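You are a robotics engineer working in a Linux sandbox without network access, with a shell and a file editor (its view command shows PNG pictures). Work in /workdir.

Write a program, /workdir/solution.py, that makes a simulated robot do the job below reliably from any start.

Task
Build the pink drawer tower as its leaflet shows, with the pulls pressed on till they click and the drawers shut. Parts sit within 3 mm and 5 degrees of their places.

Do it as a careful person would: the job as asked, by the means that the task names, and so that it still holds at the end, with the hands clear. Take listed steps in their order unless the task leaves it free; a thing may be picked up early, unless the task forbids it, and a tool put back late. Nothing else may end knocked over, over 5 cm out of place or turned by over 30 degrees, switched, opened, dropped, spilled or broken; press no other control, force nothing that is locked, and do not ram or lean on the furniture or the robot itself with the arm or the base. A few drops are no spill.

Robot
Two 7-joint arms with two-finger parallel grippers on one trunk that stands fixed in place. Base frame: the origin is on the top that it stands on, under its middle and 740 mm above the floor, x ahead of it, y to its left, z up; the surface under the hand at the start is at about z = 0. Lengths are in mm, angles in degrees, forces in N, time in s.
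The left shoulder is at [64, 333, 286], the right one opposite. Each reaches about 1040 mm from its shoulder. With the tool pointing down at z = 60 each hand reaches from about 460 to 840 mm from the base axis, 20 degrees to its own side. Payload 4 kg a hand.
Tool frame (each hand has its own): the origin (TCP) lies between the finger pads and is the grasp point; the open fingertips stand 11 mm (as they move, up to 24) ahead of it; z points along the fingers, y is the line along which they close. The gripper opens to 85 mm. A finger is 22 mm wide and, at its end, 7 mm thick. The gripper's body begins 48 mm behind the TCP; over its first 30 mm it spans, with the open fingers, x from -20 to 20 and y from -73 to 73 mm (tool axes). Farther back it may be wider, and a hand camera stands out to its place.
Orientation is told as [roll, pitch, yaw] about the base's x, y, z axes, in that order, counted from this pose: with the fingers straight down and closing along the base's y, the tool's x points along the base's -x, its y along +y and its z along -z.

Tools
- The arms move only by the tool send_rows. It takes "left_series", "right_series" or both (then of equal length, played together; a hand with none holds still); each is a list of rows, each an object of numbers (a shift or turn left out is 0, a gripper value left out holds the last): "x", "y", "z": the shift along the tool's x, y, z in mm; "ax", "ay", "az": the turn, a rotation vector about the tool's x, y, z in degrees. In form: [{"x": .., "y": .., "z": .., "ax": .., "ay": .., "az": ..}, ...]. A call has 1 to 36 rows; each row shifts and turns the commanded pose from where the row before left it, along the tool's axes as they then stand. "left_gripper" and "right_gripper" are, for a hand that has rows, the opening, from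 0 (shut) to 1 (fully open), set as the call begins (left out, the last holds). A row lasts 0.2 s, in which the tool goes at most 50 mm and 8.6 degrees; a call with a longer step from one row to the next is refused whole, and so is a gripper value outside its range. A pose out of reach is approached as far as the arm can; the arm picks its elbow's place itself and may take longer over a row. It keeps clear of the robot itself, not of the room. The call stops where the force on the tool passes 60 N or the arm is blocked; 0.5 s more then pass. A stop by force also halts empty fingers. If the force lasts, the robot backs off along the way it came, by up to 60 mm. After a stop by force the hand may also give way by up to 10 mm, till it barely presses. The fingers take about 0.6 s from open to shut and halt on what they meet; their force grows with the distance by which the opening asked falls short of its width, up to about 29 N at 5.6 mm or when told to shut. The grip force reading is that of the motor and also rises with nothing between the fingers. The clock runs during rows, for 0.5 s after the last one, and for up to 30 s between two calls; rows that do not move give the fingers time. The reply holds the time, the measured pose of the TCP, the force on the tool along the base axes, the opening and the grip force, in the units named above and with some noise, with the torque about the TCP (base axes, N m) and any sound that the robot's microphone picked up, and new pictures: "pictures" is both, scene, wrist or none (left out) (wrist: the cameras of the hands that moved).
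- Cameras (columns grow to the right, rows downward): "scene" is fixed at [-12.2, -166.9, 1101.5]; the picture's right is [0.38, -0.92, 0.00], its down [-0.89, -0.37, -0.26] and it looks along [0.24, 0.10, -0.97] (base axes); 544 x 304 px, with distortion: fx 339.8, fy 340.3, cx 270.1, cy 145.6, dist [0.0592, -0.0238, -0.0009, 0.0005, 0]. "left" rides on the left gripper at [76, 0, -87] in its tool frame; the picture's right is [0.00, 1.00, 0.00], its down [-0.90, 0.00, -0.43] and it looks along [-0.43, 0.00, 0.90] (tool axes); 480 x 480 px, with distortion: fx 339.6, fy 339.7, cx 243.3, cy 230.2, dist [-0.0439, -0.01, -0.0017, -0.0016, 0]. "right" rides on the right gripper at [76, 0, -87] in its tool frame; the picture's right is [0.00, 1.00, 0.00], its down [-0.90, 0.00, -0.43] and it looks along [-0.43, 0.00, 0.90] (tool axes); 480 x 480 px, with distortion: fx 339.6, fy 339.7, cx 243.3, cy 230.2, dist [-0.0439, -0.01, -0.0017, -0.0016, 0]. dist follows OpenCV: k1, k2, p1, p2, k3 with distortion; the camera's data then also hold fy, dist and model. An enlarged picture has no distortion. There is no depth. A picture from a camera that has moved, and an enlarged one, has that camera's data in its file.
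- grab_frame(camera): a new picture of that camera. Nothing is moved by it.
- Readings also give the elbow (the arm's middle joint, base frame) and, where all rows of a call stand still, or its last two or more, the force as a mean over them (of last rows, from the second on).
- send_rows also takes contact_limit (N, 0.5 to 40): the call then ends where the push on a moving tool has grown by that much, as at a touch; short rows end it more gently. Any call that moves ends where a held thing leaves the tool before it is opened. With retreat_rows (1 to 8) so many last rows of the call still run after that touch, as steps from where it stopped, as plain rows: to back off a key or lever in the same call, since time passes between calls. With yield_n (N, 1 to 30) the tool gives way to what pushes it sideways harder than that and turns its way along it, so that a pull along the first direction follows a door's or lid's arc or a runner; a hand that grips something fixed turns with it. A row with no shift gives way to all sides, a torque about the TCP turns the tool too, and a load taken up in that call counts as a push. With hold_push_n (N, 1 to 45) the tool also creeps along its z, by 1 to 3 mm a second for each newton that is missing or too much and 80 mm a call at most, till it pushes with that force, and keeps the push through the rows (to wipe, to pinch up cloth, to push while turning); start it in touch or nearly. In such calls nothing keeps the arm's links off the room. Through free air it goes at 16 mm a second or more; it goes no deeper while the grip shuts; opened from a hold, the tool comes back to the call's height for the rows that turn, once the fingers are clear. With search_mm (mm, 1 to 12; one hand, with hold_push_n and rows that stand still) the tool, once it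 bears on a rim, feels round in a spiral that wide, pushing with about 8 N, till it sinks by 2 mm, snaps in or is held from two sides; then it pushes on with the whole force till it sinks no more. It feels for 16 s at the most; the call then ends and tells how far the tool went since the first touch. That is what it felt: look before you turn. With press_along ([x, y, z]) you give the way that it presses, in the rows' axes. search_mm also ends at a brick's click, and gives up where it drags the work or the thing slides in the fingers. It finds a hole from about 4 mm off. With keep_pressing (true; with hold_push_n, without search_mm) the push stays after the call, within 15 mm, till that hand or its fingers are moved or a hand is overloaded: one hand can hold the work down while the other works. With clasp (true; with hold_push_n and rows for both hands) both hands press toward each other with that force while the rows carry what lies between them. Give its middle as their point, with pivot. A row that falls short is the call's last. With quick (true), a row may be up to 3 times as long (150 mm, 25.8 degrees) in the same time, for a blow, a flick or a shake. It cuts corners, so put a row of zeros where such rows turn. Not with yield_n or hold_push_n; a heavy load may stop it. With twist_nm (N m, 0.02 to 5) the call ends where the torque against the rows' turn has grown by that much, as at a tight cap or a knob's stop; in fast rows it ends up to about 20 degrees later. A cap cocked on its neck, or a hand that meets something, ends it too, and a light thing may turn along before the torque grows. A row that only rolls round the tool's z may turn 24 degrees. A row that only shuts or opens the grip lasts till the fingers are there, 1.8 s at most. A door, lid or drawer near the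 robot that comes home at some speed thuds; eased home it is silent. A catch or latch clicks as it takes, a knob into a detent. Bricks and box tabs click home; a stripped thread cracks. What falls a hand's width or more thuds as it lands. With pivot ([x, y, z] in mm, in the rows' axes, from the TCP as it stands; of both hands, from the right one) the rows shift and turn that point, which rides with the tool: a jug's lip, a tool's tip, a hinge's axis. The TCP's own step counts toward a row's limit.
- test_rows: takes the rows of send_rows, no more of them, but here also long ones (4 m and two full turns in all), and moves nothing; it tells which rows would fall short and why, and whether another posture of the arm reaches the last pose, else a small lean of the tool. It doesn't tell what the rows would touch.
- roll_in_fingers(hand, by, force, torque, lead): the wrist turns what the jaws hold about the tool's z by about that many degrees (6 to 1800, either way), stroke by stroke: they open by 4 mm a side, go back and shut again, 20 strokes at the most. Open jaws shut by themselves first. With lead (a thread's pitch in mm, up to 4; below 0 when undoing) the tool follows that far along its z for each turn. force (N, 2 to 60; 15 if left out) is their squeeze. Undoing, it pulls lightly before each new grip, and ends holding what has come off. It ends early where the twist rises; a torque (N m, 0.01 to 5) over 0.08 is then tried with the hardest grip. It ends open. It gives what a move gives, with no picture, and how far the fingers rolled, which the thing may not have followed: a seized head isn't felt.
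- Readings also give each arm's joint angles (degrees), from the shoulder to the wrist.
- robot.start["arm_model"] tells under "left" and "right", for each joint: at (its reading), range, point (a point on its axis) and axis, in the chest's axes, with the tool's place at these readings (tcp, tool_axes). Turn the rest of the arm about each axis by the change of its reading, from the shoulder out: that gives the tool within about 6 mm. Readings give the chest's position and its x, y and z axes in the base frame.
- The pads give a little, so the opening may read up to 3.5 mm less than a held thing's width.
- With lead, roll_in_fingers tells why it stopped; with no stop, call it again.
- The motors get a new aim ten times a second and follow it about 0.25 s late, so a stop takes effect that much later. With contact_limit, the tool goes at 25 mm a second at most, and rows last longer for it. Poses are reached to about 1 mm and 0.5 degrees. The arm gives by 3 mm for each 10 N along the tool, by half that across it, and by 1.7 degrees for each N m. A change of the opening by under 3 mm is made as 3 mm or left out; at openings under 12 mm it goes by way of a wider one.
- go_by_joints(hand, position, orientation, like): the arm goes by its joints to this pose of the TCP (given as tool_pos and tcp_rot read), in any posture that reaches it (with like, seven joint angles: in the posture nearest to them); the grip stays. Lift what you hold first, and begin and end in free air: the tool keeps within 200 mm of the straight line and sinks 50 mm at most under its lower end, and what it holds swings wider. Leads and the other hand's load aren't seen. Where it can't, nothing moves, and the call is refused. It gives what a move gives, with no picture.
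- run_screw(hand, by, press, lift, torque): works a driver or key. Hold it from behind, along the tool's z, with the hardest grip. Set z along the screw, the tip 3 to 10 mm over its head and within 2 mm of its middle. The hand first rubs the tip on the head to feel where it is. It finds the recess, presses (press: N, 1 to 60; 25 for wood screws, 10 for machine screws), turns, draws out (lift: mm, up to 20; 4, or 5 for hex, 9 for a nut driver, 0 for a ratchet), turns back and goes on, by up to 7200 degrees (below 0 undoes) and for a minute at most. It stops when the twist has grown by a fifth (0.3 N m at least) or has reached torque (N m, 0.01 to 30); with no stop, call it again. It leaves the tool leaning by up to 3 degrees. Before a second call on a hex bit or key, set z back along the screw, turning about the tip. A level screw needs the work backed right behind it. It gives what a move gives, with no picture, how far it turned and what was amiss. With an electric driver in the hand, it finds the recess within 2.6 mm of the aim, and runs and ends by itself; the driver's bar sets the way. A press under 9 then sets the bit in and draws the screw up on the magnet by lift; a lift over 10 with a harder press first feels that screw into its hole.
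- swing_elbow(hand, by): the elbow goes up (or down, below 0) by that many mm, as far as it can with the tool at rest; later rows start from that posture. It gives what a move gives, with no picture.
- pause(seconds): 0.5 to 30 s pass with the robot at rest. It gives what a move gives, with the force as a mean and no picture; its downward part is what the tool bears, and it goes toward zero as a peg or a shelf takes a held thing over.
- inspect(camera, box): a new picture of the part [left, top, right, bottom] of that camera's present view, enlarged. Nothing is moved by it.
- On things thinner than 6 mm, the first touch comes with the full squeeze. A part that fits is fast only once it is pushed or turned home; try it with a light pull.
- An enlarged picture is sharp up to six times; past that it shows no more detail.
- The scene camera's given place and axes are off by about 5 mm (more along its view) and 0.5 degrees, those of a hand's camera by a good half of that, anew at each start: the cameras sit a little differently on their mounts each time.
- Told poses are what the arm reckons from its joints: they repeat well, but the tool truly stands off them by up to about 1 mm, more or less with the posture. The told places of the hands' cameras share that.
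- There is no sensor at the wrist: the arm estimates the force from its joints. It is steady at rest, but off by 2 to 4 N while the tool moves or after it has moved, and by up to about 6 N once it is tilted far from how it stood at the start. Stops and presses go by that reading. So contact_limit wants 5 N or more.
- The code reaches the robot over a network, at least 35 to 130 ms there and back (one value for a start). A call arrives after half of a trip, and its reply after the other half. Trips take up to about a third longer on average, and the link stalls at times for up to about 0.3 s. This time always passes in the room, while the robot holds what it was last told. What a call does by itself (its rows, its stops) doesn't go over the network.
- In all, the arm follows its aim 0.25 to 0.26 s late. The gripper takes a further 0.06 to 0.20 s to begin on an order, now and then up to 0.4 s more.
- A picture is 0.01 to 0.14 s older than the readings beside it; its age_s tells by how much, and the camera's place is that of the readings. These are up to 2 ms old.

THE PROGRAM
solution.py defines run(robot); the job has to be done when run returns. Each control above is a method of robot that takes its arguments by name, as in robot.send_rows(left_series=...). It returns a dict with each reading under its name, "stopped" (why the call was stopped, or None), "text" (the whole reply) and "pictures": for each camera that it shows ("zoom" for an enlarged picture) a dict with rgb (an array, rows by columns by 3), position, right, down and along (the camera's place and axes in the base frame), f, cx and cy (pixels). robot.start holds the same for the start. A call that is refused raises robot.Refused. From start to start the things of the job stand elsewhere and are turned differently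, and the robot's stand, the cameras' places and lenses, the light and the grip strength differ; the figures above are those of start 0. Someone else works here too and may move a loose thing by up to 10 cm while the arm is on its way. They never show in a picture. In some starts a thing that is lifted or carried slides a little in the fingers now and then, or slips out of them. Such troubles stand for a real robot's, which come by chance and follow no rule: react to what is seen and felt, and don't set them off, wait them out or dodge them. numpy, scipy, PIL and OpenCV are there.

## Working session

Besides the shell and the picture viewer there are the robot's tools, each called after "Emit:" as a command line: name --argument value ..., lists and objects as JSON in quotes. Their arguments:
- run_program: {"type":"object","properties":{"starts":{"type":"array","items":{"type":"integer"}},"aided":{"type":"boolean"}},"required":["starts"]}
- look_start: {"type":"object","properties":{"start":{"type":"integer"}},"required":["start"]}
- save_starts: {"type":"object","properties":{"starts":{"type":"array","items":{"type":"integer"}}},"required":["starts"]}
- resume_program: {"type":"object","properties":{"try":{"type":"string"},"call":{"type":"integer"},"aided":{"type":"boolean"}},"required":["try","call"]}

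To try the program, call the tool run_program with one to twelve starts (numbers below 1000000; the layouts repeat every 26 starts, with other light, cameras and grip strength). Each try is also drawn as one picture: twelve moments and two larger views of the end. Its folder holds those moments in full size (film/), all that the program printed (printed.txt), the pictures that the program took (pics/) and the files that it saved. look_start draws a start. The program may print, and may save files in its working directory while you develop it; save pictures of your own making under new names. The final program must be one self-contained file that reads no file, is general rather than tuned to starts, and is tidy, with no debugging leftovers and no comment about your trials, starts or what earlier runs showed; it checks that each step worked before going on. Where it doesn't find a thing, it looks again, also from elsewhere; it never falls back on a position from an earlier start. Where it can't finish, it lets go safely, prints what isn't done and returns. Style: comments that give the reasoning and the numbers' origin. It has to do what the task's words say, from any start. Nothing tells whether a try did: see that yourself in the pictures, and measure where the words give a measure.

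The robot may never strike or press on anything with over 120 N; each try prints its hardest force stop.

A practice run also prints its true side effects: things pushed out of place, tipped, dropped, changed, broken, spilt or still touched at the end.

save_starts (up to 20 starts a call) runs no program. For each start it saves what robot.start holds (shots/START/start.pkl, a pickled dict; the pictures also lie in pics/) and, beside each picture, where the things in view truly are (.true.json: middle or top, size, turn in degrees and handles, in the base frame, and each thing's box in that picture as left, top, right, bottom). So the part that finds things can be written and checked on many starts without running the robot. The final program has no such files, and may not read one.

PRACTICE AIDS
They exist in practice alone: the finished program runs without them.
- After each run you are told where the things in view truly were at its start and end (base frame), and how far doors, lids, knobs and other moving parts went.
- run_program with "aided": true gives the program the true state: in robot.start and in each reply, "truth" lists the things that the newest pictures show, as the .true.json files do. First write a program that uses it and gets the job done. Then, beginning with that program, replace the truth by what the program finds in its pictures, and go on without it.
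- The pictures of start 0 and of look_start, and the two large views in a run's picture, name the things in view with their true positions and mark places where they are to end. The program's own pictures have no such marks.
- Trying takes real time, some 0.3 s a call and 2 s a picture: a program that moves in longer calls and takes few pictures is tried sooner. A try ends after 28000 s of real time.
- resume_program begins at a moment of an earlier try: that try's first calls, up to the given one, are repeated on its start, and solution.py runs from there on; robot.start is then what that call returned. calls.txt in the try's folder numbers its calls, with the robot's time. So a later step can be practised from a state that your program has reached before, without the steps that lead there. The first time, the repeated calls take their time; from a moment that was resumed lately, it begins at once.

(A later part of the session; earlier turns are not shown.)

```bash
cd /workdir; cat src/50_world.py src/55_grips.py
```

```text
# ------------------------------------------------------------------ what stands where
# The hands come and go from above, so a map of heights tells all that they may meet.


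class Relief:
    """How high things that are no parts may stand on each spot: the leaflets, the other kit, the room's walls.
    Wherever a picture saw the table or a part, its line of sight is free; what no line has passed counts as taken."""

    CORNER, CELLS, CELL, UNSEEN = np.array([-200.0, -1100.0]), (240, 440), 5.0, 2000.0
    LEVELS = (300, 245, 200, 165, 135, 110, 90, 72, 56, 42, 30, 20, 11, 0)

    def __init__(self, rig):
        self.heights = np.full(self.CELLS[::-1], self.UNSEEN, np.float32)
        self.measured = self.distances = None
        # The robot hides the table on its own side, where nothing else stands.
        y = [arm.chain.shoulder[1] for arm in rig.arms]
        self.clear(np.array([[x, side] for x in (-200, 120) for side in (min(y) - 100, max(y) + 100)]), 0)

    def clear(self, outline, height):
        limit = np.full_like(self.heights, self.UNSEEN)
        fill(limit, (outline - self.CORNER) / self.CELL, height)
        self.heights = np.minimum(self.heights, limit)

    def carve(self, picture, parts, doubt=1):
        """`doubt` is by how many pixels the camera's place may be off."""
        def solid(colour):
            return cv2.morphologyEx(np.uint8(picture.colour(colour) > 0.5), cv2.MORPH_CLOSE, disc(1))

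        def covers(part, margin):
            mask, box = np.zeros(picture.rgb.shape[:2], np.uint8), part.shape.bounds + np.outer([-1, 1], [margin, margin, 0])
            local = apply(inv(picture.pose) @ part.pose, corners(box[None])[0])
            if local[:, 2].min() > 10:
                fill(mask, picture.pixel(local), 1)
            return mask

        # The height at which each pixel's line of sight ends.
        ends = np.where(cv2.morphologyEx(solid('table'), cv2.MORPH_OPEN, disc(3)), 0, self.UNSEEN).astype(np.float32)
        for part in parts:
            layers = [(cv2.dilate(solid(part.shape.colour), disc(4)) & covers(part, 4), part.top - 2)]
            if part.kind in ('wall', 'divider'):  # their wooden racks are 12 mm high at most
                layers.append((cv2.dilate(solid('board'), disc(2)) & covers(part, 70 if part.kind == 'divider' else 25), 10))
            for mask, height in layers:
                ends = np.where(mask, np.minimum(ends, height), ends).astype(np.float32)
        ends = cv2.dilate(ends, disc(doubt))
        for level in self.LEVELS:
            uv, weight = picture.ground(level, self.CORNER, self.CELLS, self.CELL)
            free = (weight > 0.005) & (cv2.remap(ends, uv, None, cv2.INTER_NEAREST) <= level)
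            self.heights[free] = np.minimum(self.heights[free], level)
        # What is less than 100 mm wide is no wall of the room, and nothing on the table is taller than a leaflet.
        wide = cv2.morphologyEx(np.uint8(self.heights == self.UNSEEN), cv2.MORPH_OPEN, disc(50 / self.CELL))
        self.heights = np.where(wide, self.heights, np.minimum(self.heights, self.LEVELS[0]))

    def from_walls(self, points):
        """How far points are from the room's walls, the leaflets and what has not been seen."""
        if self.measured is not self.heights:
            self.measured = self.heights
            self.distances = self.CELL * cv2.distanceTransform(np.uint8(self.heights < self.UNSEEN), cv2.DIST_L2, cv2.DIST_MASK_PRECISE)
        return sample(self.distances, (points[..., :2] - self.CORNER) / self.CELL)

    def near_table(self, point):
        """Whether any table has been seen within 60 mm of the point."""
        col, row = np.int32((point[:2] - self.CORNER) / self.CELL)
        return self.heights[row - 12:row + 13, col - 12:col + 13].min() == 0

    def clear_under(self, part):
        box = part.shape.bounds + np.outer([-1, 1], [4, 4, 0])
        self.clear(apply(part.pose, corners(box[None])[0])[:, :2], 0)


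class Terrain:
    """The heights of everything in a square, and how far points stand above them."""

    def __init__(self, relief, solids, centre, half, cell):
        self.corner, self.cell, self.maps = np.asarray(centre[:2], float) - half, cell, {}
        size = int(2 * half / cell)
        to_relief = np.c_[np.eye(2) * cell, self.corner - relief.CORNER] / relief.CELL
        self.heights = cv2.warpAffine(cv2.morphologyEx(relief.heights, cv2.MORPH_CLOSE, np.ones((2, 2))), to_relief, (size, size),
                                      flags=cv2.INTER_NEAREST | cv2.WARP_INVERSE_MAP, borderValue=relief.UNSEEN)
        layer = np.zeros_like(self.heights)
        boxes = [box for pose, boxes in solids for box in apply(pose, corners(boxes))]
        for box in sorted(boxes, key=lambda b: b[:, 2].max()):
            fill(layer, (box[:, :2] - self.corner) / cell, box[:, 2].max())
        self.heights = np.maximum(self.heights, layer)

    def headroom(self, poses, points, margin):
        """For each pose: how far its points stay above all that lies within `margin` of them sideways."""
        if margin not in self.maps:
            self.maps[margin] = cv2.dilate(self.heights, disc(margin / self.cell))
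        poses = np.float32(poses).reshape(-1, 4, 4)
        x, y, z = np.moveaxis(poses[:, :3, :3] @ np.float32(points.T) + poses[:, :3, 3:], 1, 0)
        col, row = (np.clip(np.int32((v - np.float32(c)) / np.float32(self.cell) + 0.5), 0, len(self.heights) - 1)
                    for v, c in zip((x, y), self.corner))
        return (z - self.maps[margin][row, col]).min(1)


class World:
    """The parts, loose or built in, and all else that the hands must keep off."""

    def __init__(self, rig):
        self.rig, self.relief = rig, Relief(rig)
        self.parts, self.tower = [], []

    @property
    def loose(self):
        held = [arm.held for arm in self.rig.arms]
        return [p for p in self.parts if p not in self.tower and p not in held and not p.lost]

    def riders(self, part):
        """A part with all that is built into it."""
        return [part] + [rider for p in self.parts if p.host is part for rider in self.riders(p)]

    def move(self, part, pose):
        motion = pose @ inv(part.pose)
        for rider in self.riders(part):
            rider.pose = tidy(motion @ rider.pose)

    def solids(self, skip=()):
        return [p.solid for p in self.loose + self.tower if p not in skip]

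    def elbow_room(self, arm, q):
        """The air between the arm and the room's walls; it is 65 mm thick up to the elbow and 50 mm at the wrist."""
        return (self.relief.from_walls(arm.chain.spine(q)[:, 8:32]) - np.interp(np.arange(24), [9, 15], [65, 50])).min(1)

    def reach(self, arm, poses):
        """Joint angles for the poses, and their slack; 2 mm of elbow room beyond the first 10 count as one degree."""
        q, slack = arm.chain.solve(poses)
        return q, np.minimum(slack, (self.elbow_room(arm, q) - 10) / 2)

    def free_spots(self, part):
        """Bare spots of the table on which to lay a part down: roomy, off the tower and within easy reach of both arms."""
        terrain = self.terrain(skip=[part])
        room = terrain.cell * cv2.distanceTransform(np.uint8(terrain.heights < 12), cv2.DIST_L2, 5) - part.shape.radius
        bare = terrain.cell * cv2.distanceTransform(np.uint8(terrain.heights == 0), cv2.DIST_L2, 5) > part.shape.radius
        rows, cols = np.nonzero(bare & (room > 12))
        spots = np.c_[cols, rows] * terrain.cell + terrain.corner
        stretch = [abs(norm(spots - arm.chain.shoulder[:2]) - 470) for arm in self.rig.arms]
        worth = np.minimum(room[rows, cols], 70) - np.maximum(np.max(stretch, 0) - 150, 0) / 8 - np.min(stretch, 0) / 20
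        fit = (spots[:, 0] > 170) & (norm(spots - self.tower[0].pose[:2, 3]) > 120 + part.shape.radius)
        while fit.any():
            best = spots[fit][worth[fit].argmax()]
            yield best
            fit &= norm(spots - best) > 120

    def terrain(self, centre=(400, 0), half=900.0, cell=4.0, skip=(), extra=()):
        return Terrain(self.relief, self.solids(skip) + [(np.eye(4), self.rig.trunk), *extra], centre, half, cell)


# ------------------------------------------------------------------ choosing a grip

# Where a part can be pinched: a frame whose y is the closing line, the half sizes of what lies between the pads,
# and a bonus for holding it near its middle.
PINCHES = dict(
    base=[(flat(0, 54.5, 13), (11, 1.5, 5), 0)],
    wall=[(flat(0, 0, 17, 90), (19, 6, 17), 0)],
    drawer=[(flat(0, -52.6, 22), (11, 1.4, 8), 0), (flat(0, 52.6, 22), (11, 1.4, 8), -0.1), (flat(0, 0, 18, 90), (19, 38, 12), 0)]
    + [(flat(k * 36.6, y, 22, 90), (11, 1.4, 8), -0.2) for k in (-1, 1) for y in (-18, 18)],
    divider=[(flat(0, 0, 17), (15, 1.5, 8), 0)],
    shelf=[(flat(k * 37.75, 0, 4, 90), (15, 13.25, 4), 0) for k in (-1, 1)]
    + [(flat(0, -46.25, 4), (11, 9.75, 4), -0.2), (flat(0, 44.25, 4), (11, 11.75, 4), -0.3)],
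    top=[(flat(0, -4.5, 11), (11, 9.2, 5), 0), (flat(0, 21.2, 11), (11, 34.8, 5), -0.1), (flat(0, -49.2, 11), (15, 6.8, 5), -0.4)],
    pull=[(flat(0, -1, 5.25, 90), (6.5, 13, 5.25), 0), (flat(0, -5, 5.25), (5, 10.5, 5.25), -0.2)],
    cup=[(flat(0, 0, 36, yaw), (2, 21, 12), 0) for yaw in range(0, 180, 30)])


def opening_for(width):
    """5 mm of air on either side; under 12 mm the fingers would first swing wider."""
    return float(np.clip(width + 10, 14, 85))


@functools.cache
def finger_points(opening):
    boxes = finger_boxes(opening)
    slim = boxes[:, 1, 2] > tip_ahead(opening) - 20
    return np.vstack([skin(boxes[slim], 4), skin(boxes[~slim], 9)])


WRIST_POINTS = skin(WRIST_BOXES, 16)


@functools.cache
def grips_of(kind):
    """Tool poses in the part's frame, each with the width gripped and its worth, which grows with the pads' area.
    The pads lie flat whichever way the tool leans about the closing line."""
    poses, widths, worths = [], [], []
    for frame, (half_x, half_y, half_z), bonus in PINCHES[kind]:
        face = np.stack(np.meshgrid(np.linspace(-half_x, half_x, 21), [0], np.linspace(-half_z, half_z, 21)), -1).reshape(-1, 3)
        full = min(1, 11 / half_x) * min(1, 9 / half_z)
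        offsets = dict(pull=np.arange(-12, 13, 2), cup=[0]).get(kind, [0, 11 - half_x, half_x - 11] if half_x > 11 else [0])
        for lean, side, offset in itertools.product(np.arange(0, 360, 7.5), (0, 180), offsets):
            tool = turn(Y, lean) @ DOWN @ turn(Z, side) @ shift(offset)
            local = apply(inv(tool), face)
            depths = local[abs(local[:, 0]) <= 11, 2]
            for tip in np.arange(min(depths.max(), depths.min() + 20), depths.min() + 3.5, -max(0.8, half_z / 8)):
                share = np.sum(depths <= tip) / len(face) / full
                if share > 0.22:
                    poses.append(frame @ tool @ shift(z=tip - tip_ahead(2 * half_y)))
                    widths.append(2 * half_y)
                    worths.append(bonus + np.log(min(share, 1)) - 0.01 * abs(offset))
    return np.array(poses), np.array(widths), np.array(worths)


def lean_of(tools):
    return np.degrees(np.arccos(np.clip(-tools[..., 2, 2], -1, 1)))


class Berth:
    """A part at some pose, and how well a hand can come to it there from above."""

    def __init__(self, world, part, pose):
        self.pose, boxes = pose, part.shape.boxes
        self.around = world.terrain(pose[:3, 3], 330, 1.0, skip=[part])
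        self.whole = world.terrain(pose[:3, 3], 150, 1.0, skip=[part], extra=[(pose, boxes)])

    def cost(self, grips, widths):
        """Infinite where the hand would come within 1.5 mm of something; less room than 4, 10 or 25 mm costs a little."""
        tools = self.pose @ grips
        cost = np.where(lean_of(tools) < 61, (lean_of(tools) / 35) ** 2, np.inf)
        for width in np.unique(widths):
            shut, apart = finger_points(width), finger_points(opening_for(width))
            tips = shut[shut[:, 2] > shut[:, 2].max() - 1]
            for terrain, points, margin, air, fine in (
                    (self.around, tips, 1.5, 0.8, np.inf), (self.whole, apart, 1.5, 0.8, np.inf), (self.around, shut, 1.5, 0.8, np.inf),
                    (self.around, WRIST_POINTS, 8, 6, np.inf), (self.around, apart, 4, 0.8, 0.4), (self.around, apart, 10, 0.8, 0.15),
                    (self.around, WRIST_POINTS, 25, 20, 0.4)):
                open_ones = np.flatnonzero((widths == width) & np.isfinite(cost))
                for some in np.array_split(open_ones, len(open_ones) // 300 + 1):
                    cost[some] += np.where(terrain.headroom(tools[some], points, margin) < air, fine, 0)
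        return cost


def reach_cost(world, arm, tools):
    """Infinite for poses out of the arm's reach, there or 50 mm higher; being near a joint's end costs a little."""
    _, first, back = np.unique(np.round(tools.reshape(-1, 16) / ([0.01, 0.01, 0.01, 12] * 4)), axis=0, return_index=True, return_inverse=True)
    room = np.minimum(*(world.reach(arm, shift(z=z) @ tools[first])[1] for z in (0, 50)))[back.ravel()]
    return np.where(room > 4, 0.8 * np.maximum(1 - room / 20, 0) ** 2, np.inf)


def grip_costs(world, part, pose, fit=True):
    """For each arm and each grip: the cost of holding the part at this pose. Only the grips that are `fit` are tried."""
    grips, widths, _ = grips_of(part.kind)
    costs = np.full((2, len(grips)), np.inf)
    some = np.flatnonzero(fit & (lean_of(pose @ grips) < 61))
    room = Berth(world, part, pose).cost(grips[some], widths[some])
    some, room = some[np.isfinite(room)], room[np.isfinite(room)]
    if len(some):
        costs[:, some] = [room + reach_cost(world, arm, pose @ grips[some]) for arm in world.rig.arms]
    return costs


class Seat:
    """Where a part is to go: `place` in the frame of the part `host`, or on the table if that is None.
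    It meets its guides `entry` mm above."""

    def __init__(self, place, host=None, entry=0.0):
        self.place, self.host, self.entry = place, host, entry

    @property
    def goal(self):
        return self.host.pose @ self.place if self.host else self.place

    def miss(self, pose):
        """The shift and the turn by which a pose is off."""
        return six_of(inv(self.goal) @ pose)


@dataclasses.dataclass
class Plan:
    """Which arm takes which part by which grip (the tool's pose on the part), and to which seat."""
    arm: Arm
    part: Part
    grip: np.ndarray
    width: float
    seat: Seat
    cost: float


def plan_move(world, part, seats, stops=(), shunned=()):
    """The first move on a part's best way to one of the seats, or None. On the way it may be laid down at up to two
    of the stops and be taken anew. Grips like those of the `shunned` plans cost more."""
    grips, widths, worths = grips_of(part.kind)
    fit = bool(stops) | np.any([lean_of(seat.goal @ grips) < 61 for seat in seats], axis=0)
    here = grip_costs(world, part, part.pose, fit) - worths
    if np.isinf(here).all():
        return None
    for old in (plan for plan in shunned if plan.part is part):
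        alike = (np.einsum('nij,ij->n', grips[:, :3, :3], old.grip[:3, :3]) > 2.8) & (widths == old.width)
        here[world.rig.arms.index(old.arm)] += 1.5 * alike
    ends = ways = [(seat, grip_costs(world, part, seat.goal, bool(stops) | np.isfinite(here).any(0))) for seat in seats]
    halts = [(stop, grip_costs(world, part, stop.goal)) for stop in stops]
    for _ in range(2):
        onward = np.min([costs for _, costs in ways], axis=0) - worths
        ways = ends + [(stop, costs + 2 + (costs + onward).min()) for stop, costs in halts]
    seat, total = min(((seat, here + costs) for seat, costs in ways), key=lambda way: way[1].min())
    side, k = np.unravel_index(total.argmin(), total.shape)
    return Plan(world.rig.arms[side], part, grips[k], widths[k], seat, total.min()) if np.isfinite(total.min()) else None
```

```bash
cd /workdir; cat src/60_travel.py src/65_survey.py
```

```text
# ------------------------------------------------------------------ getting about


def tool_at(heading, pitch):
    """The tool pointing down, its camera on the side away from `heading`; a pitch leans the camera towards the vertical."""
    return turn(Z, heading) @ turn(Y, pitch) @ DOWN


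class Pilot:
    """Moves the arms through free air."""

    def __init__(self, world):
        self.world, self.rig, self.parked = world, world.rig, set()

    def unfold(self):
        """Draws each hand up and back along its own arm, where the way must be free, and sets its elbow upright."""
        for arm in self.rig.arms:
            bearing, radius, z = arm.chain.polar(arm.aim)
            arm.slide(25 * Z)
            arm.line(arm.chain.at_polar(arm.aim, bearing, min(radius, 330), 400))
        for arm in self.rig.arms:
            goal = arm.aim @ turn(Z, -arm.chain.handed * arm.chain.solve([arm.aim])[0][0, 6])
            self.take_posture(arm, goal, arm.chain.solve([goal])[0][0])
            self.parked.add(arm)

    def take_posture(self, arm, pose, q):
        angles = Rotation.from_matrix((pose @ DOWN)[:3, :3]).as_euler('xyz', degrees=True)
        with contextlib.suppress(self.rig.robot.Refused):
            self.rig.call('go_by_joints', hand=arm.name, position=pose[:3, 3].tolist(), orientation=angles.tolist(), like=q.tolist())
        arm.aim = arm.pose

    def route(self, arm, goal, terrain):
        """The lowest way to the goal that keeps 15 mm over everything: up, round the shoulder and down."""
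        chain, start, points = arm.chain, arm.aim, arm.points
        snug = min(2, *terrain.headroom([start, goal], points, 4)) - 1

        def clear(poses, margin, air):
            q, room = self.world.reach(arm, poses)
            return room.min() > min(1, room[0] - 1) and np.all(abs(np.diff(q[:, 6])) < 60) and terrain.headroom(poses, points, margin).min() >= air

        straight = [start] + between(start, goal, 12, 5)
        if norm(rotvec(inv(start) @ goal)) < 25 and len(straight) < 16 and clear(straight, 8, 8):
            return between(start, goal, 25, 7)
        ends = chain.polar(start), chain.polar(goal)
        for margin, (rise, draw) in itertools.product((24, 12, 4), self.DETOURS):
            height = max(start[2, 3], goal[2, 3]) + rise
            a, b = (chain.at_polar(pose, bearing, radius + np.clip(400 - radius, -draw, draw), height)
                    for pose, (bearing, radius, _) in zip((start, goal), ends))
            if terrain.headroom([a, b], points, margin).min() < 15 or self.world.reach(arm, [a, b])[1].min() < 1:
                continue
            across = chain.swing(a, b, arm.joints[6])
            # Slanting legs begin with a lift, to come out from between the neighbours.
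            up, down = (between(p, shift(z=min(40, height - p[2, 3])) @ p, 25, 7) for p in (start, goal))
            up, down = up + between(up[-1], a, 25, 7), down + between(down[-1], b, 25, 7)
            if clear([a] + across, margin, 15) and clear([start] + up, 4, snug) and clear([goal] + down, 4, snug):
                return up + across + down[::-1] + [goal]
        return None

    DETOURS = sorted(itertools.product((0, 30, 70, 120, 190, 270), (0, 70, 160, 300)), key=lambda d: d[0] + 0.6 * d[1])

    @staticmethod
    def gap(spines, others):
        """The air between two arms."""
        return spatial.cKDTree(others.reshape(-1, 3)).query(spines.reshape(-1, 3))[0].min() - 110

    def make_way(self, arm, poses):
        """Parks the other arm high, near its own shoulder and as far as may be from these poses of `arm`."""
        other = self.rig.other(arm)
        spines = arm.chain.spine(arm.chain.solve(poses)[0])
        air = self.gap(spines, other.chain.spine(other.joints))
        if other in self.parked and air > 50:
            return
        terrain, side = self.world.terrain(), np.sign(other.chain.shoulder[1])
        spots = np.array([other.chain.at_polar(tool_at(side * bearing + 180 + roll, 0), side * bearing, radius, 420)
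                          for bearing in range(-50, 110, 10) for radius in (290, 380) for roll in (-90, 0, 90)])
        q, room = self.world.reach(other, spots)
        worth = np.array([min(self.gap(spines, spine), 220) for spine in other.chain.spine(q)]) - 0.1 * abs(q - other.joints).max(1)
        fit = (room > 10) & (terrain.headroom(spots, other.points, 24) > 30)
        for k in [k for k in np.argsort(-worth) if fit[k] and worth[k] > -10][:12]:
            path = self.route(other, spots[k], terrain)
            if path and self.gap(other.chain.spine(other.chain.solve(path)[0]), arm.chain.spine(arm.joints)) > 0:
                self.follow(other, path)
                self.parked.add(other)
                return
        if air < 10:
            raise Setback('the other arm has nowhere to go')

    def safe_run(self, arm, postures, poses):
        """For each posture: through how many of the poses the elbow stays high and off the walls, and the joints off their ends."""
        q = arm.chain.track(postures, poses).reshape(-1, 7)
        least = min(14, self.world.elbow_room(arm, arm.joints)[0] - 2)
        sideways = abs(np.sin(np.radians(q[:, 1])) * np.sin(np.radians(q[:, 2])))
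        safe = (self.world.elbow_room(arm, q) > least) & (arm.chain.slack(q) > 1) & (sideways < 0.3)
        return np.cumprod(safe.reshape(-1, len(poses)), axis=1).sum(1)

    def follow(self, arm, path, beyond=()):
        """Goes along a path, and on the way sets the elbow anew before it drifts too far.
        The last posture also serves for the poses `beyond`."""
        poses, fresh = path + list(beyond), False
        while poses:
            run = self.safe_run(arm, arm.joints, poses)[0]
            if run < min(len(poses), 6) and not fresh:
                postures = arm.chain.postures(arm.aim)
                postures = postures[self.world.elbow_room(arm, postures) > 14]
                runs, fresh = self.safe_run(arm, postures, poses) if len(postures) else [0], True
                if max(runs) > run:
                    self.take_posture(arm, arm.aim, postures[np.argmax(runs)])
                continue
            ahead = len(poses) - len(beyond)
            if ahead == 0 and (run == len(poses) or fresh):
                break
            if run == 0:
                raise Setback(f'the {arm.name} elbow has no room')
            leg = poses[:min(ahead, run if run == len(poses) else max(1, run - 2))]
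            stopped = arm.send(leg)
            miss = six_of(inv(arm.pose) @ leg[-1])
            if stopped or norm(miss[:3]) > 5 or norm(miss[3:]) > 3:
                arm.aim = arm.pose
                raise Setback(f'the {arm.name} arm did not arrive: {stopped}')
            poses, fresh = poses[len(leg):], False

    def go(self, arm, goal, then=None):
        """Takes the arm to a pose in free air, from which it may go straight on to the pose `then`."""
        path = self.route(arm, goal, self.world.terrain())
        if path is None:
            raise Setback(f'no way for the {arm.name} arm')
        beyond = [] if then is None else between(goal, then, norm((then - goal)[:3, 3]) / 2.5 + 1, 180)
        self.make_way(arm, [arm.aim] + path + beyond)
        self.parked.discard(arm)
        self.follow(arm, path, beyond)

    def above(self, arm, pose, least=25.0):
        """The pose raised till the hand and its load are in free air."""
        terrain = self.world.terrain(pose[:3, 3], 360, 2.0)
        rises = [max(least, 16 - terrain.headroom(pose, arm.points, margin)[0]) for margin in (12, 6, 2)]
        return shift(z=next((r for r in rises if r < 140), 70)) @ pose

    def view(self, arms, target, distance, turned=None, unlike=()):
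        """Takes a hand camera to where it sees the target from about `distance`, steeply and clear of the fingers.
        The hand is turned as `turned` if that can be, and otherwise than the poses `unlike`."""
        terrain, choices = self.world.terrain(), []
        for arm in arms:
            tools = [tool_at(heading, pitch) for heading in range(0, 360, 20) for pitch in (-20, 0, 14, 32, 50)]
            tools = np.array(tools + ([] if turned is None else [turned]))
            sight = tools[:, :3, :3] @ arm.camera[:3, :3] @ unit([0, -0.2, 1])
            cost = 5 * (1 + sight[:, 2]) + (lean_of(tools) / 60) ** 2 - 3.0 * (np.arange(len(tools)) == 90)
            for pose in unlike:
                cost += 2 * np.maximum(tools[:, :3, 0] @ pose[:3, 0], 0) ** 2
            for stretch in (1, 1.25, 1.55, 0.85):
                poses = tools.copy()
                poses[:, :3, 3] = target - stretch * distance * sight - tools[:, :3, :3] @ arm.camera[:3, 3]
                q, room = self.world.reach(arm, poses)
                total = cost + 3 * abs(np.log(stretch)) + abs(q - arm.joints).max(1) / 500 + np.maximum(1 - room / 25, 0)
                total += 0.4 * (terrain.headroom(poses, arm.points, 24) < 20) + 0.3 * (arm in self.parked)
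                fit = (room > 6) & (sight[:, 2] < -0.7) & (terrain.headroom(poses, arm.points, 12) > 16)
                choices += [(c, arm, pose) for c, pose in zip(total[fit], poses[fit])]
        for _, arm, pose in sorted(choices, key=lambda c: c[0])[:8]:
            with contextlib.suppress(Setback):
                self.go(arm, pose)
                return arm
        return None


# ------------------------------------------------------------------ the first look round


def look_at(arm, points):
    """A picture of these points, enlarged if they fill only part of the view."""
    uv = arm.foresee(arm.pose).project(points)
    middle, half = (uv.min(0) + uv.max(0)) / 2, max(np.ptp(uv, axis=0).max() / 2 + 10, 40)
    if half > 170:
        return arm.snap()
    middle = np.clip(middle, half, arm.sample.size - half - 1)
    return arm.snap(np.r_[middle - half, middle + half])


def around(part, margin=12.0):
    return apply(part.pose, corners((part.shape.bounds + np.outer([-1, 1], [margin, margin, 0]))[None])[0])


class Scout:
    """Finds the parts and keeps track of them."""

    PITCH, HEIGHT = 170.0, 420.0  # pictures from this height and this far apart show each spot steeply about three times

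    def __init__(self, pilot):
        self.pilot, self.world, self.rig = pilot, pilot.world, pilot.rig
        self.nodes = np.array([(x, y, 0) for x in 140 + self.PITCH * np.arange(4) for y in self.PITCH * np.arange(-5, 6)])

    def tour(self, nodes):
        """Pictures of these spots, each arm taking those on its side."""
        pictures = []
        for arm in sorted(self.rig.arms, key=lambda a: a in self.pilot.parked):
            mine = [n for n in nodes if (n[1] > 0) == (arm.chain.shoulder[1] > 0)]
            while mine:
                node = mine.pop(int(np.argmin([norm(n - arm.aim[:3, 3]) for n in mine])))
                if self.world.relief.near_table(node):
                    looker = self.pilot.view([arm], node, self.HEIGHT) or self.pilot.view([self.rig.other(arm)], node, self.HEIGHT)
                    if looker:
                        pictures.append(looker.snap())
                        self.world.relief.carve(pictures[-1], self.world.parts)
        return pictures

    def missing(self):
        return [kind for kind in KIT if sum(p.kind == kind for p in self.world.parts) < KIT[kind]]

    def survey(self):
        """Looks round the hands' first places, then round each part found, and farther out while any is missing."""
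        world, start = self.world, self.rig.robot.start
        hints, reach, todo = np.array([arm.pose[:3, 3] * [1, 1, 0] for arm in self.rig.arms]), 260, self.nodes
        overviews = [Picture(start['pictures']['scene'])]
        self.pilot.unfold()
        overviews.append(Picture(self.rig.robot.grab_frame(camera='scene')['pictures']['scene']))
        pictures = [arm.snap() for arm in self.rig.arms]
        for picture in overviews + pictures:
            world.relief.carve(picture, [], 2)
        while reach < 700:
            near = norm(todo[:, None] - hints).min(1) < reach
            fresh, todo = self.tour(todo[near]), todo[~near]
            pictures += fresh
            if fresh and self.missing():
                world.parts += search(self.missing(), pictures, world.parts, *self.bounds(pictures))
                log('found', collections.Counter(p.kind for p in world.parts))  # dev
            if not fresh and not self.missing():
                break
            hints = np.array([p.middle * [1, 1, 0] for p in world.parts] or hints)
            reach = 150 if fresh else reach + self.PITCH
        for arm in self.rig.arms:
            self.calibrate(arm)
        # Now that the cameras' places are known, the same pictures tell more.
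        for picture in pictures:
            picture.mount = picture.arm.mount
        for part in world.parts:
            part.pose = fit_resting(part, best_views(pictures, part, 3), world.solids([part])).pose
        world.parts += search(self.missing(), pictures, world.parts, *self.bounds(pictures))
        dividers = [p for p in world.parts if p.kind == 'divider']
        world.parts += [find_board(dividers, pictures)] if dividers else []
        world.relief = Relief(self.rig)
        for picture in overviews:
            world.relief.carve(picture, [], 5)
        for picture in pictures:
            world.relief.carve(picture, world.parts)
        world.parts += [Part('rack', flat(*p.pose[:2, 3], 0, yaw_of(p.pose))) for p in world.parts if p.kind == 'wall']
        for part in world.parts:
            world.relief.clear_under(part)
        log_world(world)  # dev

    @staticmethod
    def bounds(pictures):
        spots = np.array([p.on_level(p.size * [0.5, 0.35], 0)[:2] for p in pictures])
        return np.maximum(spots.min(0) - 220, [-40, -1000]), spots.max(0) + 220

    def calibrate(self, arm):
        """Finds how the camera really sits on the hand, from views of one plate with the hand turned four ways."""
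        plates = [p for p in self.world.parts if p.kind in ('base', 'shelf', 'top', 'drawer')]
        for plate in sorted(plates, key=lambda p: abs(arm.chain.polar(p.pose)[1] - 430) + abs(p.pose[0, 3] - 320) + 80 * (p.kind == 'drawer'))[:3]:
            pictures, poses = [], []
            while len(poses) < 4 and self.pilot.view([arm], plate.middle, 230, unlike=poses):
                poses.append(arm.pose)
                pictures.append(look_at(arm, around(plate, 15)))
            trials = [[fit_resting(p, [picture], reach=9, loose=True) for picture in pictures] for p in turnings(plate)]
            fits = [f for f in max(trials, key=lambda t: sum(map(merit, t))) if f.match > 0.3]
            log('calibrate', arm.name, plate.kind, [round(sum(map(merit, t))) for t in trials], [round(f.match, 2) for f in fits])  # dev
            if len(fits) >= 3:
                arm.mount, (plate.pose,) = fit_mount([fits])
                log('  mount', np.round(six_of(arm.mount), 2), 'plate', np.round(six_of(plate.pose), 2))  # dev
                return
        raise Setback(f'the {arm.name} camera could not be calibrated')
```

```bash
cd /workdir; cat src/66_track.py src/70_hands.py
```

```text
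# ------------------------------------------------------------------ close looks

SURE = 0.4  # a close look at a part that is there finds more than this share of its edges, a wrong guess less


class Watch:
    """Measures parts from near by, and finds again those that have gone."""

    def __init__(self, scout):
        self.scout, self.pilot, self.world = scout, scout.pilot, scout.world

    def lookout(self, arm, tool, members, pose, others, least, spot):
        """Takes the hand, turned as `tool`, to a place near that pose from which the members' edges best tell where the `spot` is."""
        terrain = self.world.terrain(tool[:3, 3], 500, 2.0)
        away = unit((tool[:3, :3] @ [-1, 0, -0.3]) * [1, 1, 0])
        back = unit(Z - tool[:3, 2])
        offsets = np.array([a * away + b * np.cross(Z, away) + c * back / back[2]
                            for a in (-35, 0, 35, 70, 105) for b in (-80, -40, 0, 40, 80) for c in least + np.array([0, 40, 85])])
        poses = np.array([shift(*offset) @ tool for offset in offsets])
        fit = (terrain.headroom(poses, arm.points, 6) > 12) & (self.world.reach(arm, poses)[1] > 3)
        doubts = []
        for offset, at in zip(offsets[fit], poses[fit]):
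            load = [(at @ arm.grasp, arm.held.shape.boxes)] if arm.held else []
            o = Outline(members, pose, arm.foresee(at), others + load)
            J = np.einsum('nd,ndk->nk', o.normal, o.flow(pose, flat(*spot)))
            H = J.T @ (J * edge_weights(o, 0.5)[:, None]) + np.diag(1 / np.square([5, 5, 2, 0.5, 0.5, 5]))
            # A degree of turn counts as a millimetre, and the arm errs by about 1 mm in 700 on its way from there.
            doubts.append(np.diag(np.linalg.inv(H)) @ [1, 1, 0.3, 0, 0, 1] + (norm(offset) / 700) ** 2)
        for k in np.argsort(doubts)[:3]:
            log('    lookout', np.round(offsets[fit][k]), round(doubts[k] ** 0.5, 2))  # dev
            with contextlib.suppress(Setback):
                return self.pilot.go(arm, poses[fit][k], tool)
        self.pilot.go(arm, self.pilot.above(arm, tool, least + 30), tool)

    def refit(self, part, pictures, loose=False):
        """Corrects a part's pose from close pictures; False if they don't show it there."""
        others = self.world.solids([part])
        angle = 24 if part.kind == 'pull' else 6
        fits = [fit_resting(p, pictures, others, 8, angle, loose) for p in turnings(part)]
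        fit = max(fits, key=merit)
        log_fit('see_' + part.kind, fit)  # dev
        log('    merits', [round(merit(f)) for f in fits], 'moved', np.round(six_of(inv(part.pose) @ fit.pose), 1))  # dev
        if fit.match > SURE:
            part.pose = fit.pose
        return fit.match > SURE

    def study(self, part, arms=None):
        """Two close looks from different sides, which tell how a part lies even if it leans on something."""
        pictures, poses, arms = [], [], arms or self.world.rig.arms
        while len(poses) < 2:
            arm = self.pilot.view(arms, part.middle, 150 + part.shape.radius, unlike=poses)
            if arm is None:
                break
            arms = [arm]
            poses.append(arm.pose)
            pictures.append(look_at(arm, around(part)))
        return bool(pictures) and self.refit(part, pictures, loose=True)

    def examine(self, part, arm, tool):
        """A look at a part on the way to taking it."""
        self.lookout(arm, tool, part.members, part.pose, self.world.solids([part]), 70, part.middle)
        if not (self.refit(part, [look_at(arm, around(part))]) or self.study(part, [arm])):
            part.lost = True
            raise Setback(f'a {part.kind} is not where it was')

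    def refind(self, part):
        """Looks for a part that isn't where it was: near by first, then all over the table."""
        world, centre, pictures = self.world, part.middle * [1, 1, 0], []
        known = [p for p in world.parts if not p.lost and p.kind in KIT]
        nodes = sorted(self.scout.nodes, key=lambda n: norm(n - centre))
        for spots in ([centre, centre], nodes[:4], nodes[4:12], nodes[12:]):
            poses = []
            for spot in spots:
                arm = world.relief.near_table(spot) and self.pilot.view(world.rig.arms, spot, 360, unlike=poses[-1:])
                if arm:
                    poses.append(arm.pose)
                    pictures.append(arm.snap())
            for found in search([part.kind], pictures, known, *self.scout.bounds(pictures)) if pictures else []:
                log('  refound', part.kind, np.round(six_of(part.pose)), '->', np.round(six_of(found.pose)))  # dev
                part.pose, part.lost = found.pose, False
                self.study(part)
                return
        raise Setback(f'a {part.kind} is nowhere to be seen')

    def in_hand(self, arm):
        """Measures how the held part sits. The pads leave it free only to slide between them and to turn about their line."""
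        part, prior = arm.held, arm.pose @ arm.grasp
        picture = look_at(arm, apply(prior, corners(part.shape.bounds[None] + [[-8], [8]])[0]))
        pads = arm.pose @ shift(z=tip_ahead(arm.width) - 8)
        fits = []
        for spans in ({0: (6, 1), 2: (6, 1), 4: (8, 2)}, {0: (24, 1.5), 2: (15, 1.5), 4: (24, 3)}):
            if not fits or fits[0].match < 0.35:
                fits.append(Fit(part.members, prior, [picture], (5, 0.5, 5, 1.5, 8, 1.5), (), pads, spans))
        fit = fits[-1] if fits[-1].match > fits[0].match + 0.1 else fits[0]
        log_fit('hand_' + part.kind, fit)  # dev
        log('    slid', np.round(six_of(inv(pads) @ fit.pose @ inv(prior) @ pads), 2), len(fits))  # dev
        if fit.match > 0.22:
            arm.grasp = inv(arm.pose) @ fit.pose

    def frame(self):
        """The tower's uppermost pink parts. All have a little play, so those lower down tell less about the next seat."""
        return [p for p in self.world.tower if p.shape.colour == 'pink'][-3:]

    def locate(self, pictures, load=()):
        """Measures where the tower stands now; it is light and slides at any touch."""
        base, frame = self.world.tower[0], self.frame()
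        level = flat(*base.pose[:2, 3], 0, yaw_of(base.pose))
        fit = Fit(members_of(frame, base.pose), level, pictures, (20, 20, 1, 0.25, 0.25, 20), self.world.solids(frame) + list(load),
                  level @ shift(z=frame[-1].middle[2]), {0: (8, 1.5), 1: (8, 1.5), 5: (5, 1)})
        log_fit('tower', fit)  # dev
        log('    tower moved', np.round(six_of(inv(base.pose @ shift(z=frame[-1].middle[2])) @ fit.pose @ shift(z=frame[-1].middle[2])), 2))  # dev
        if fit.match < 0.33:
            raise Setback('the tower is not where it was')
        self.world.move(base, fit.pose)

    def measure_drawer(self, drawer, pictures, load=()):
        """A drawer may be drawn out, and has a millimetre of play to either side."""
        base = self.world.tower[0]
        riders = [p for p in self.world.riders(drawer) if p in self.world.tower]
        centred = base.pose @ shift(*apply(inv(base.pose), drawer.pose[:3, 3]) * [0, 1, 1])
        fit = Fit(members_of(riders, drawer.pose), centred, pictures, (0.5, 5, 0.2, 0.1, 0.1, 0.4), self.world.solids(riders) + list(load), spans={1: (10, 1)})
        log_fit('host', fit)  # dev
        log('    drawer at', np.round(six_of(inv(base.pose) @ fit.pose), 2))  # dev
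        if fit.match > 0.25:
            self.world.move(drawer, fit.pose)

    def sight(self, arm, seat):
        """Measures the held part and its seat from one place, so that the arm's and the camera's errors cancel."""
        world, host = self.world, seat.host
        guides = self.frame() + [host] * (host.kind == 'drawer')
        self.lookout(arm, seat.goal @ inv(arm.grasp), members_of(guides, host.pose), host.pose, world.solids(guides),
                     seat.entry + 25, seat.goal[:3, 3] + seat.entry * Z)
        self.in_hand(arm)
        pictures = [look_at(arm, np.vstack([around(p) for p in guides]))]
        load = [(arm.pose @ arm.grasp, arm.held.shape.boxes)]
        self.locate(pictures, load)
        if host.kind == 'drawer':
            self.measure_drawer(host, pictures, load)

    def check(self, arm, part, seat):
        """Looks whether a part that has been let go sits in its seat; a doubt gets a second look from another side."""
        world, wide, close = self.world, [], []
        part.pose, part.host = seat.goal, seat.host
        self.lookout(arm, arm.aim, part.members, part.pose, world.solids([part]), 25, part.middle)
        for again in (False, True):
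            if again and not self.pilot.view([arm], part.middle, 240, unlike=[arm.pose]):
                break
            wide.append(arm.snap())
            close.append(look_at(arm, around(part)) if part.shape.radius < 20 else wide[-1])
            self.locate(wide)
            if seat.host.kind == 'drawer':
                self.measure_drawer(seat.host, wide)
            spread = (3, 3, 3, 3, 3, 3)
            fit = Fit(part.members, seat.goal, close, spread, world.solids([part]), spans={0: (3, 1), 1: (3, 1)})
            miss = seat.miss(fit.pose)
            log_fit('check_' + part.kind, fit)  # dev
            log('    CHECK', part.kind, np.round(miss, 2))  # dev
            if fit.match > 0.3 and norm(miss[:3]) < 2.8 and norm(miss[3:]) < 4:
                part.pose = seat.goal @ flat(*miss[:2], 0, miss[5]) if part.kind == 'drawer' else seat.goal
                return
        part.host = None
        part.lost = not self.study(part)
        raise Setback(f'the {part.kind} does not sit right')

    def face(self, drawer):
        """Measures a drawer from the front, for the parts above hide it."""
        base = self.world.tower[0]
        arm = self.pilot.view(self.world.rig.arms, apply(drawer.pose, [0, -60, 20]), 220, tool_at(yaw_of(base.pose) + 90, -22))
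        if arm:
            picture = arm.snap()
            self.locate([picture])
            self.measure_drawer(drawer, [picture])


# ------------------------------------------------------------------ taking and putting

TOUCH = 8.0  # N; the force reading wanders by up to 4 N while the arm moves

# Where else to try when a part lands beside its guides, whose chamfers take up about a millimetre.
PECKS = [(0, 0), (1.4, 0), (-1.4, 0), (0, 1.4), (0, -1.4), (1.7, 1.7), (-1.7, -1.7), (1.7, -1.7), (-1.7, 1.7)]


class Hands:
    """All that is done by touching."""

    def __init__(self, watch):
        self.watch, self.pilot, self.world, self.rig = watch, watch.pilot, watch.world, watch.world.rig

    def take(self, plan):
        arm, part, planned = plan.arm, plan.part, plan.part.pose
        self.watch.examine(part, arm, planned @ plan.grip)
        change = six_of(inv(planned) @ part.pose)
        if norm(change[:3]) > 6 or norm(change[3:]) > 10:
            raise Setback(f'the {part.kind} lies otherwise than planned for')
        tool = part.pose @ plan.grip
        above = self.pilot.above(arm, tool)
        self.pilot.go(arm, above, tool)
        arm.send([arm.aim] * 2, opening_for(plan.width))
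        arm.settle(above, 0.6, 0.5)
        if arm.slide(tool[:3, 3] - above[:3, 3], contact_limit=TOUCH) and arm.pose[2, 3] > tool[2, 3] + 1.5:
            raise Setback(f'the fingers met something over the {part.kind}')
        arm.settle(tool, 0.7, 0.6)
        arm.fingers(0)
        if not max(plan.width - 4, 0.4 * plan.width) < arm.opening < plan.width + 1.5:
            arm.fingers(opening_for(plan.width))
            raise Setback(f'the fingers missed the {part.kind}')
        # The fingers have centred the part between them.
        off = apply(inv(arm.pose), tool[:3, 3])
        arm.held, arm.width, arm.grasp = part, plan.width, shift(y=-off[1]) @ inv(arm.pose) @ part.pose
        if arm.slide(16 * Z, 4) or arm.line(self.pilot.above(arm, arm.aim, 10)):
            raise Setback(f'the {part.kind} does not come free')

    def release(self, arm):
        arm.let_go()
        arm.fingers(opening_for(arm.width))
        arm.line(self.pilot.above(arm, arm.aim))

    def lower(self, arm, goal, hover, under=6.0):
        """Lowers the held part from `hover` mm over a pose till it touches; how high over that pose it then is."""
        arm.settle(shift(z=hover) @ goal @ inv(arm.grasp))
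        arm.slide(-(hover + under) * Z, 3, contact_limit=TOUCH)
        log('    lowered', np.round(six_of(inv(goal) @ arm.pose @ arm.grasp), 2))  # dev
        return (arm.pose @ arm.grasp - goal)[2, 3]

    def lay(self, arm, seat):
        """Lays the held part down on the table."""
        tool = seat.goal @ inv(arm.grasp)
        self.pilot.go(arm, self.pilot.above(arm, tool, 20), tool)
        self.watch.in_hand(arm)
        arm.line(shift(z=8) @ seat.goal @ inv(arm.grasp), 12)
        if self.lower(arm, seat.goal, 8, 10) > 7:
            raise Setback('the spot for laying a part down is not free')
        self.release(arm)

    def put(self, arm, seat, pecks):
        """Sets the held part into its seat in the tower."""
        kind, hover = arm.held.kind, seat.entry + 3
        self.watch.sight(arm, seat)
        # A drawer has to clear the stop behind it, and a pull the drawer's rim.
        out = shift(y=-dict(drawer=6.0, pull=2.5).get(kind, 0.0))
        goal, tool = seat.goal @ out if kind == 'drawer' else seat.goal, seat.goal @ out @ inv(arm.grasp)
        self.pilot.go(arm, self.pilot.above(arm, shift(z=hover) @ tool, 12), tool)
        if arm.line(shift(z=hover) @ tool, 6, contact_limit=TOUCH):
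            raise Setback(f'something is in the way of the {kind}')
        self.rig.heard = ''
        for x, y in pecks:
            arm.line(shift(z=hover) @ goal @ shift(x, y) @ inv(arm.grasp))
            height = self.lower(arm, goal @ shift(x, y), hover)
            if height < -3.5:
                raise Setback(f'the {kind} found nothing to rest on')
            if height < (6 if kind == 'pull' else 2.5):  # a pull's stem is then in its hole
                break
            arm.slide((hover - height) * Z)
        else:
            raise Setback(f'the {kind} does not go in')
        if kind == 'drawer':
            arm.slide(0.7 * Z)
            arm.slide(seat.goal[:3, 3] - goal[:3, 3] + 0.5 * goal[:3, 1], 2, contact_limit=TOUCH)
        self.release(arm)

    def fingertip(self, tips, way):
        """Takes a hand with shut fingers to the best of the poses `tips`, from which it is to push by `way`."""
        tools = np.array(tips) @ shift(z=-tip_ahead(0))
        terrain = self.world.terrain(tools[0, :3, 3], 360, 1.0)
        fit = (terrain.headroom(tools, finger_points(0), 1) > 1) & (terrain.headroom(shift(*way) @ tools, WRIST_POINTS, 8) > 6)
        choices = [(cost + norm(rotvec(inv(arm.aim) @ tool)) / 400 + (arm in self.pilot.parked), arm, tool)
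                   for arm in self.rig.arms for cost, tool in zip(reach_cost(self.world, arm, tools)[fit], tools[fit]) if cost < np.inf]
        if not choices:
            raise Setback('no finger can get there')
        return min(choices, key=lambda choice: choice[0])[1:]

    def press(self, pull, seat):
        """Presses a pull home with the flat ends of the shut fingers. In a pinch it would tip the drawer forward,
        for its lug stands out over the edge; under a flat end it can't tip without rising."""
        spot = seat.goal @ shift(0, -8, pull.shape.bounds[1, 2] + 10)
        arm, tool = self.fingertip([spot @ tool_at(yaw, 0) for yaw in (90, -90)], -10 * Z)
        self.pilot.go(arm, self.pilot.above(arm, tool), tool)
        arm.fingers(0)
        arm.line(tool, 12)
        arm.settle(tool)
        arm.slide(-13 * Z, 3, contact_limit=TOUCH)
        while 'snap' not in self.rig.heard and arm.reading('force')[2] < 30 and arm.aim[2, 3] > tool[2, 3] - 25:
            if arm.slide(-2 * Z):
                break
        log('    pressed', np.round((arm.pose - tool)[:3, 3], 1), self.rig.heard)  # dev
        arm.line(self.pilot.above(arm, tool))

    def push_in(self, pull, by):
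        """Pushes a drawer in by its pull's nose, with the edge of the shut fingers' end."""
        nose = pull.pose @ shift(0, pull.shape.bounds[0, 1] - 6, 5)
        tips = [nose @ tool_at(90, -lean) @ shift(-11) @ turn(Z, side) for lean in (20, 35, 50) for side in (0, 180)]
        way = (6 + by) * nose[:3, 1]
        arm, tool = self.fingertip(tips, way)
        self.pilot.go(arm, self.pilot.above(arm, tool), tool)
        arm.fingers(0)
        if not arm.line(tool, 12, contact_limit=TOUCH):
            arm.settle(tool)
            arm.slide(way, 2, contact_limit=TOUCH)
            arm.line(tool, 6)
        arm.line(self.pilot.above(arm, tool))
```

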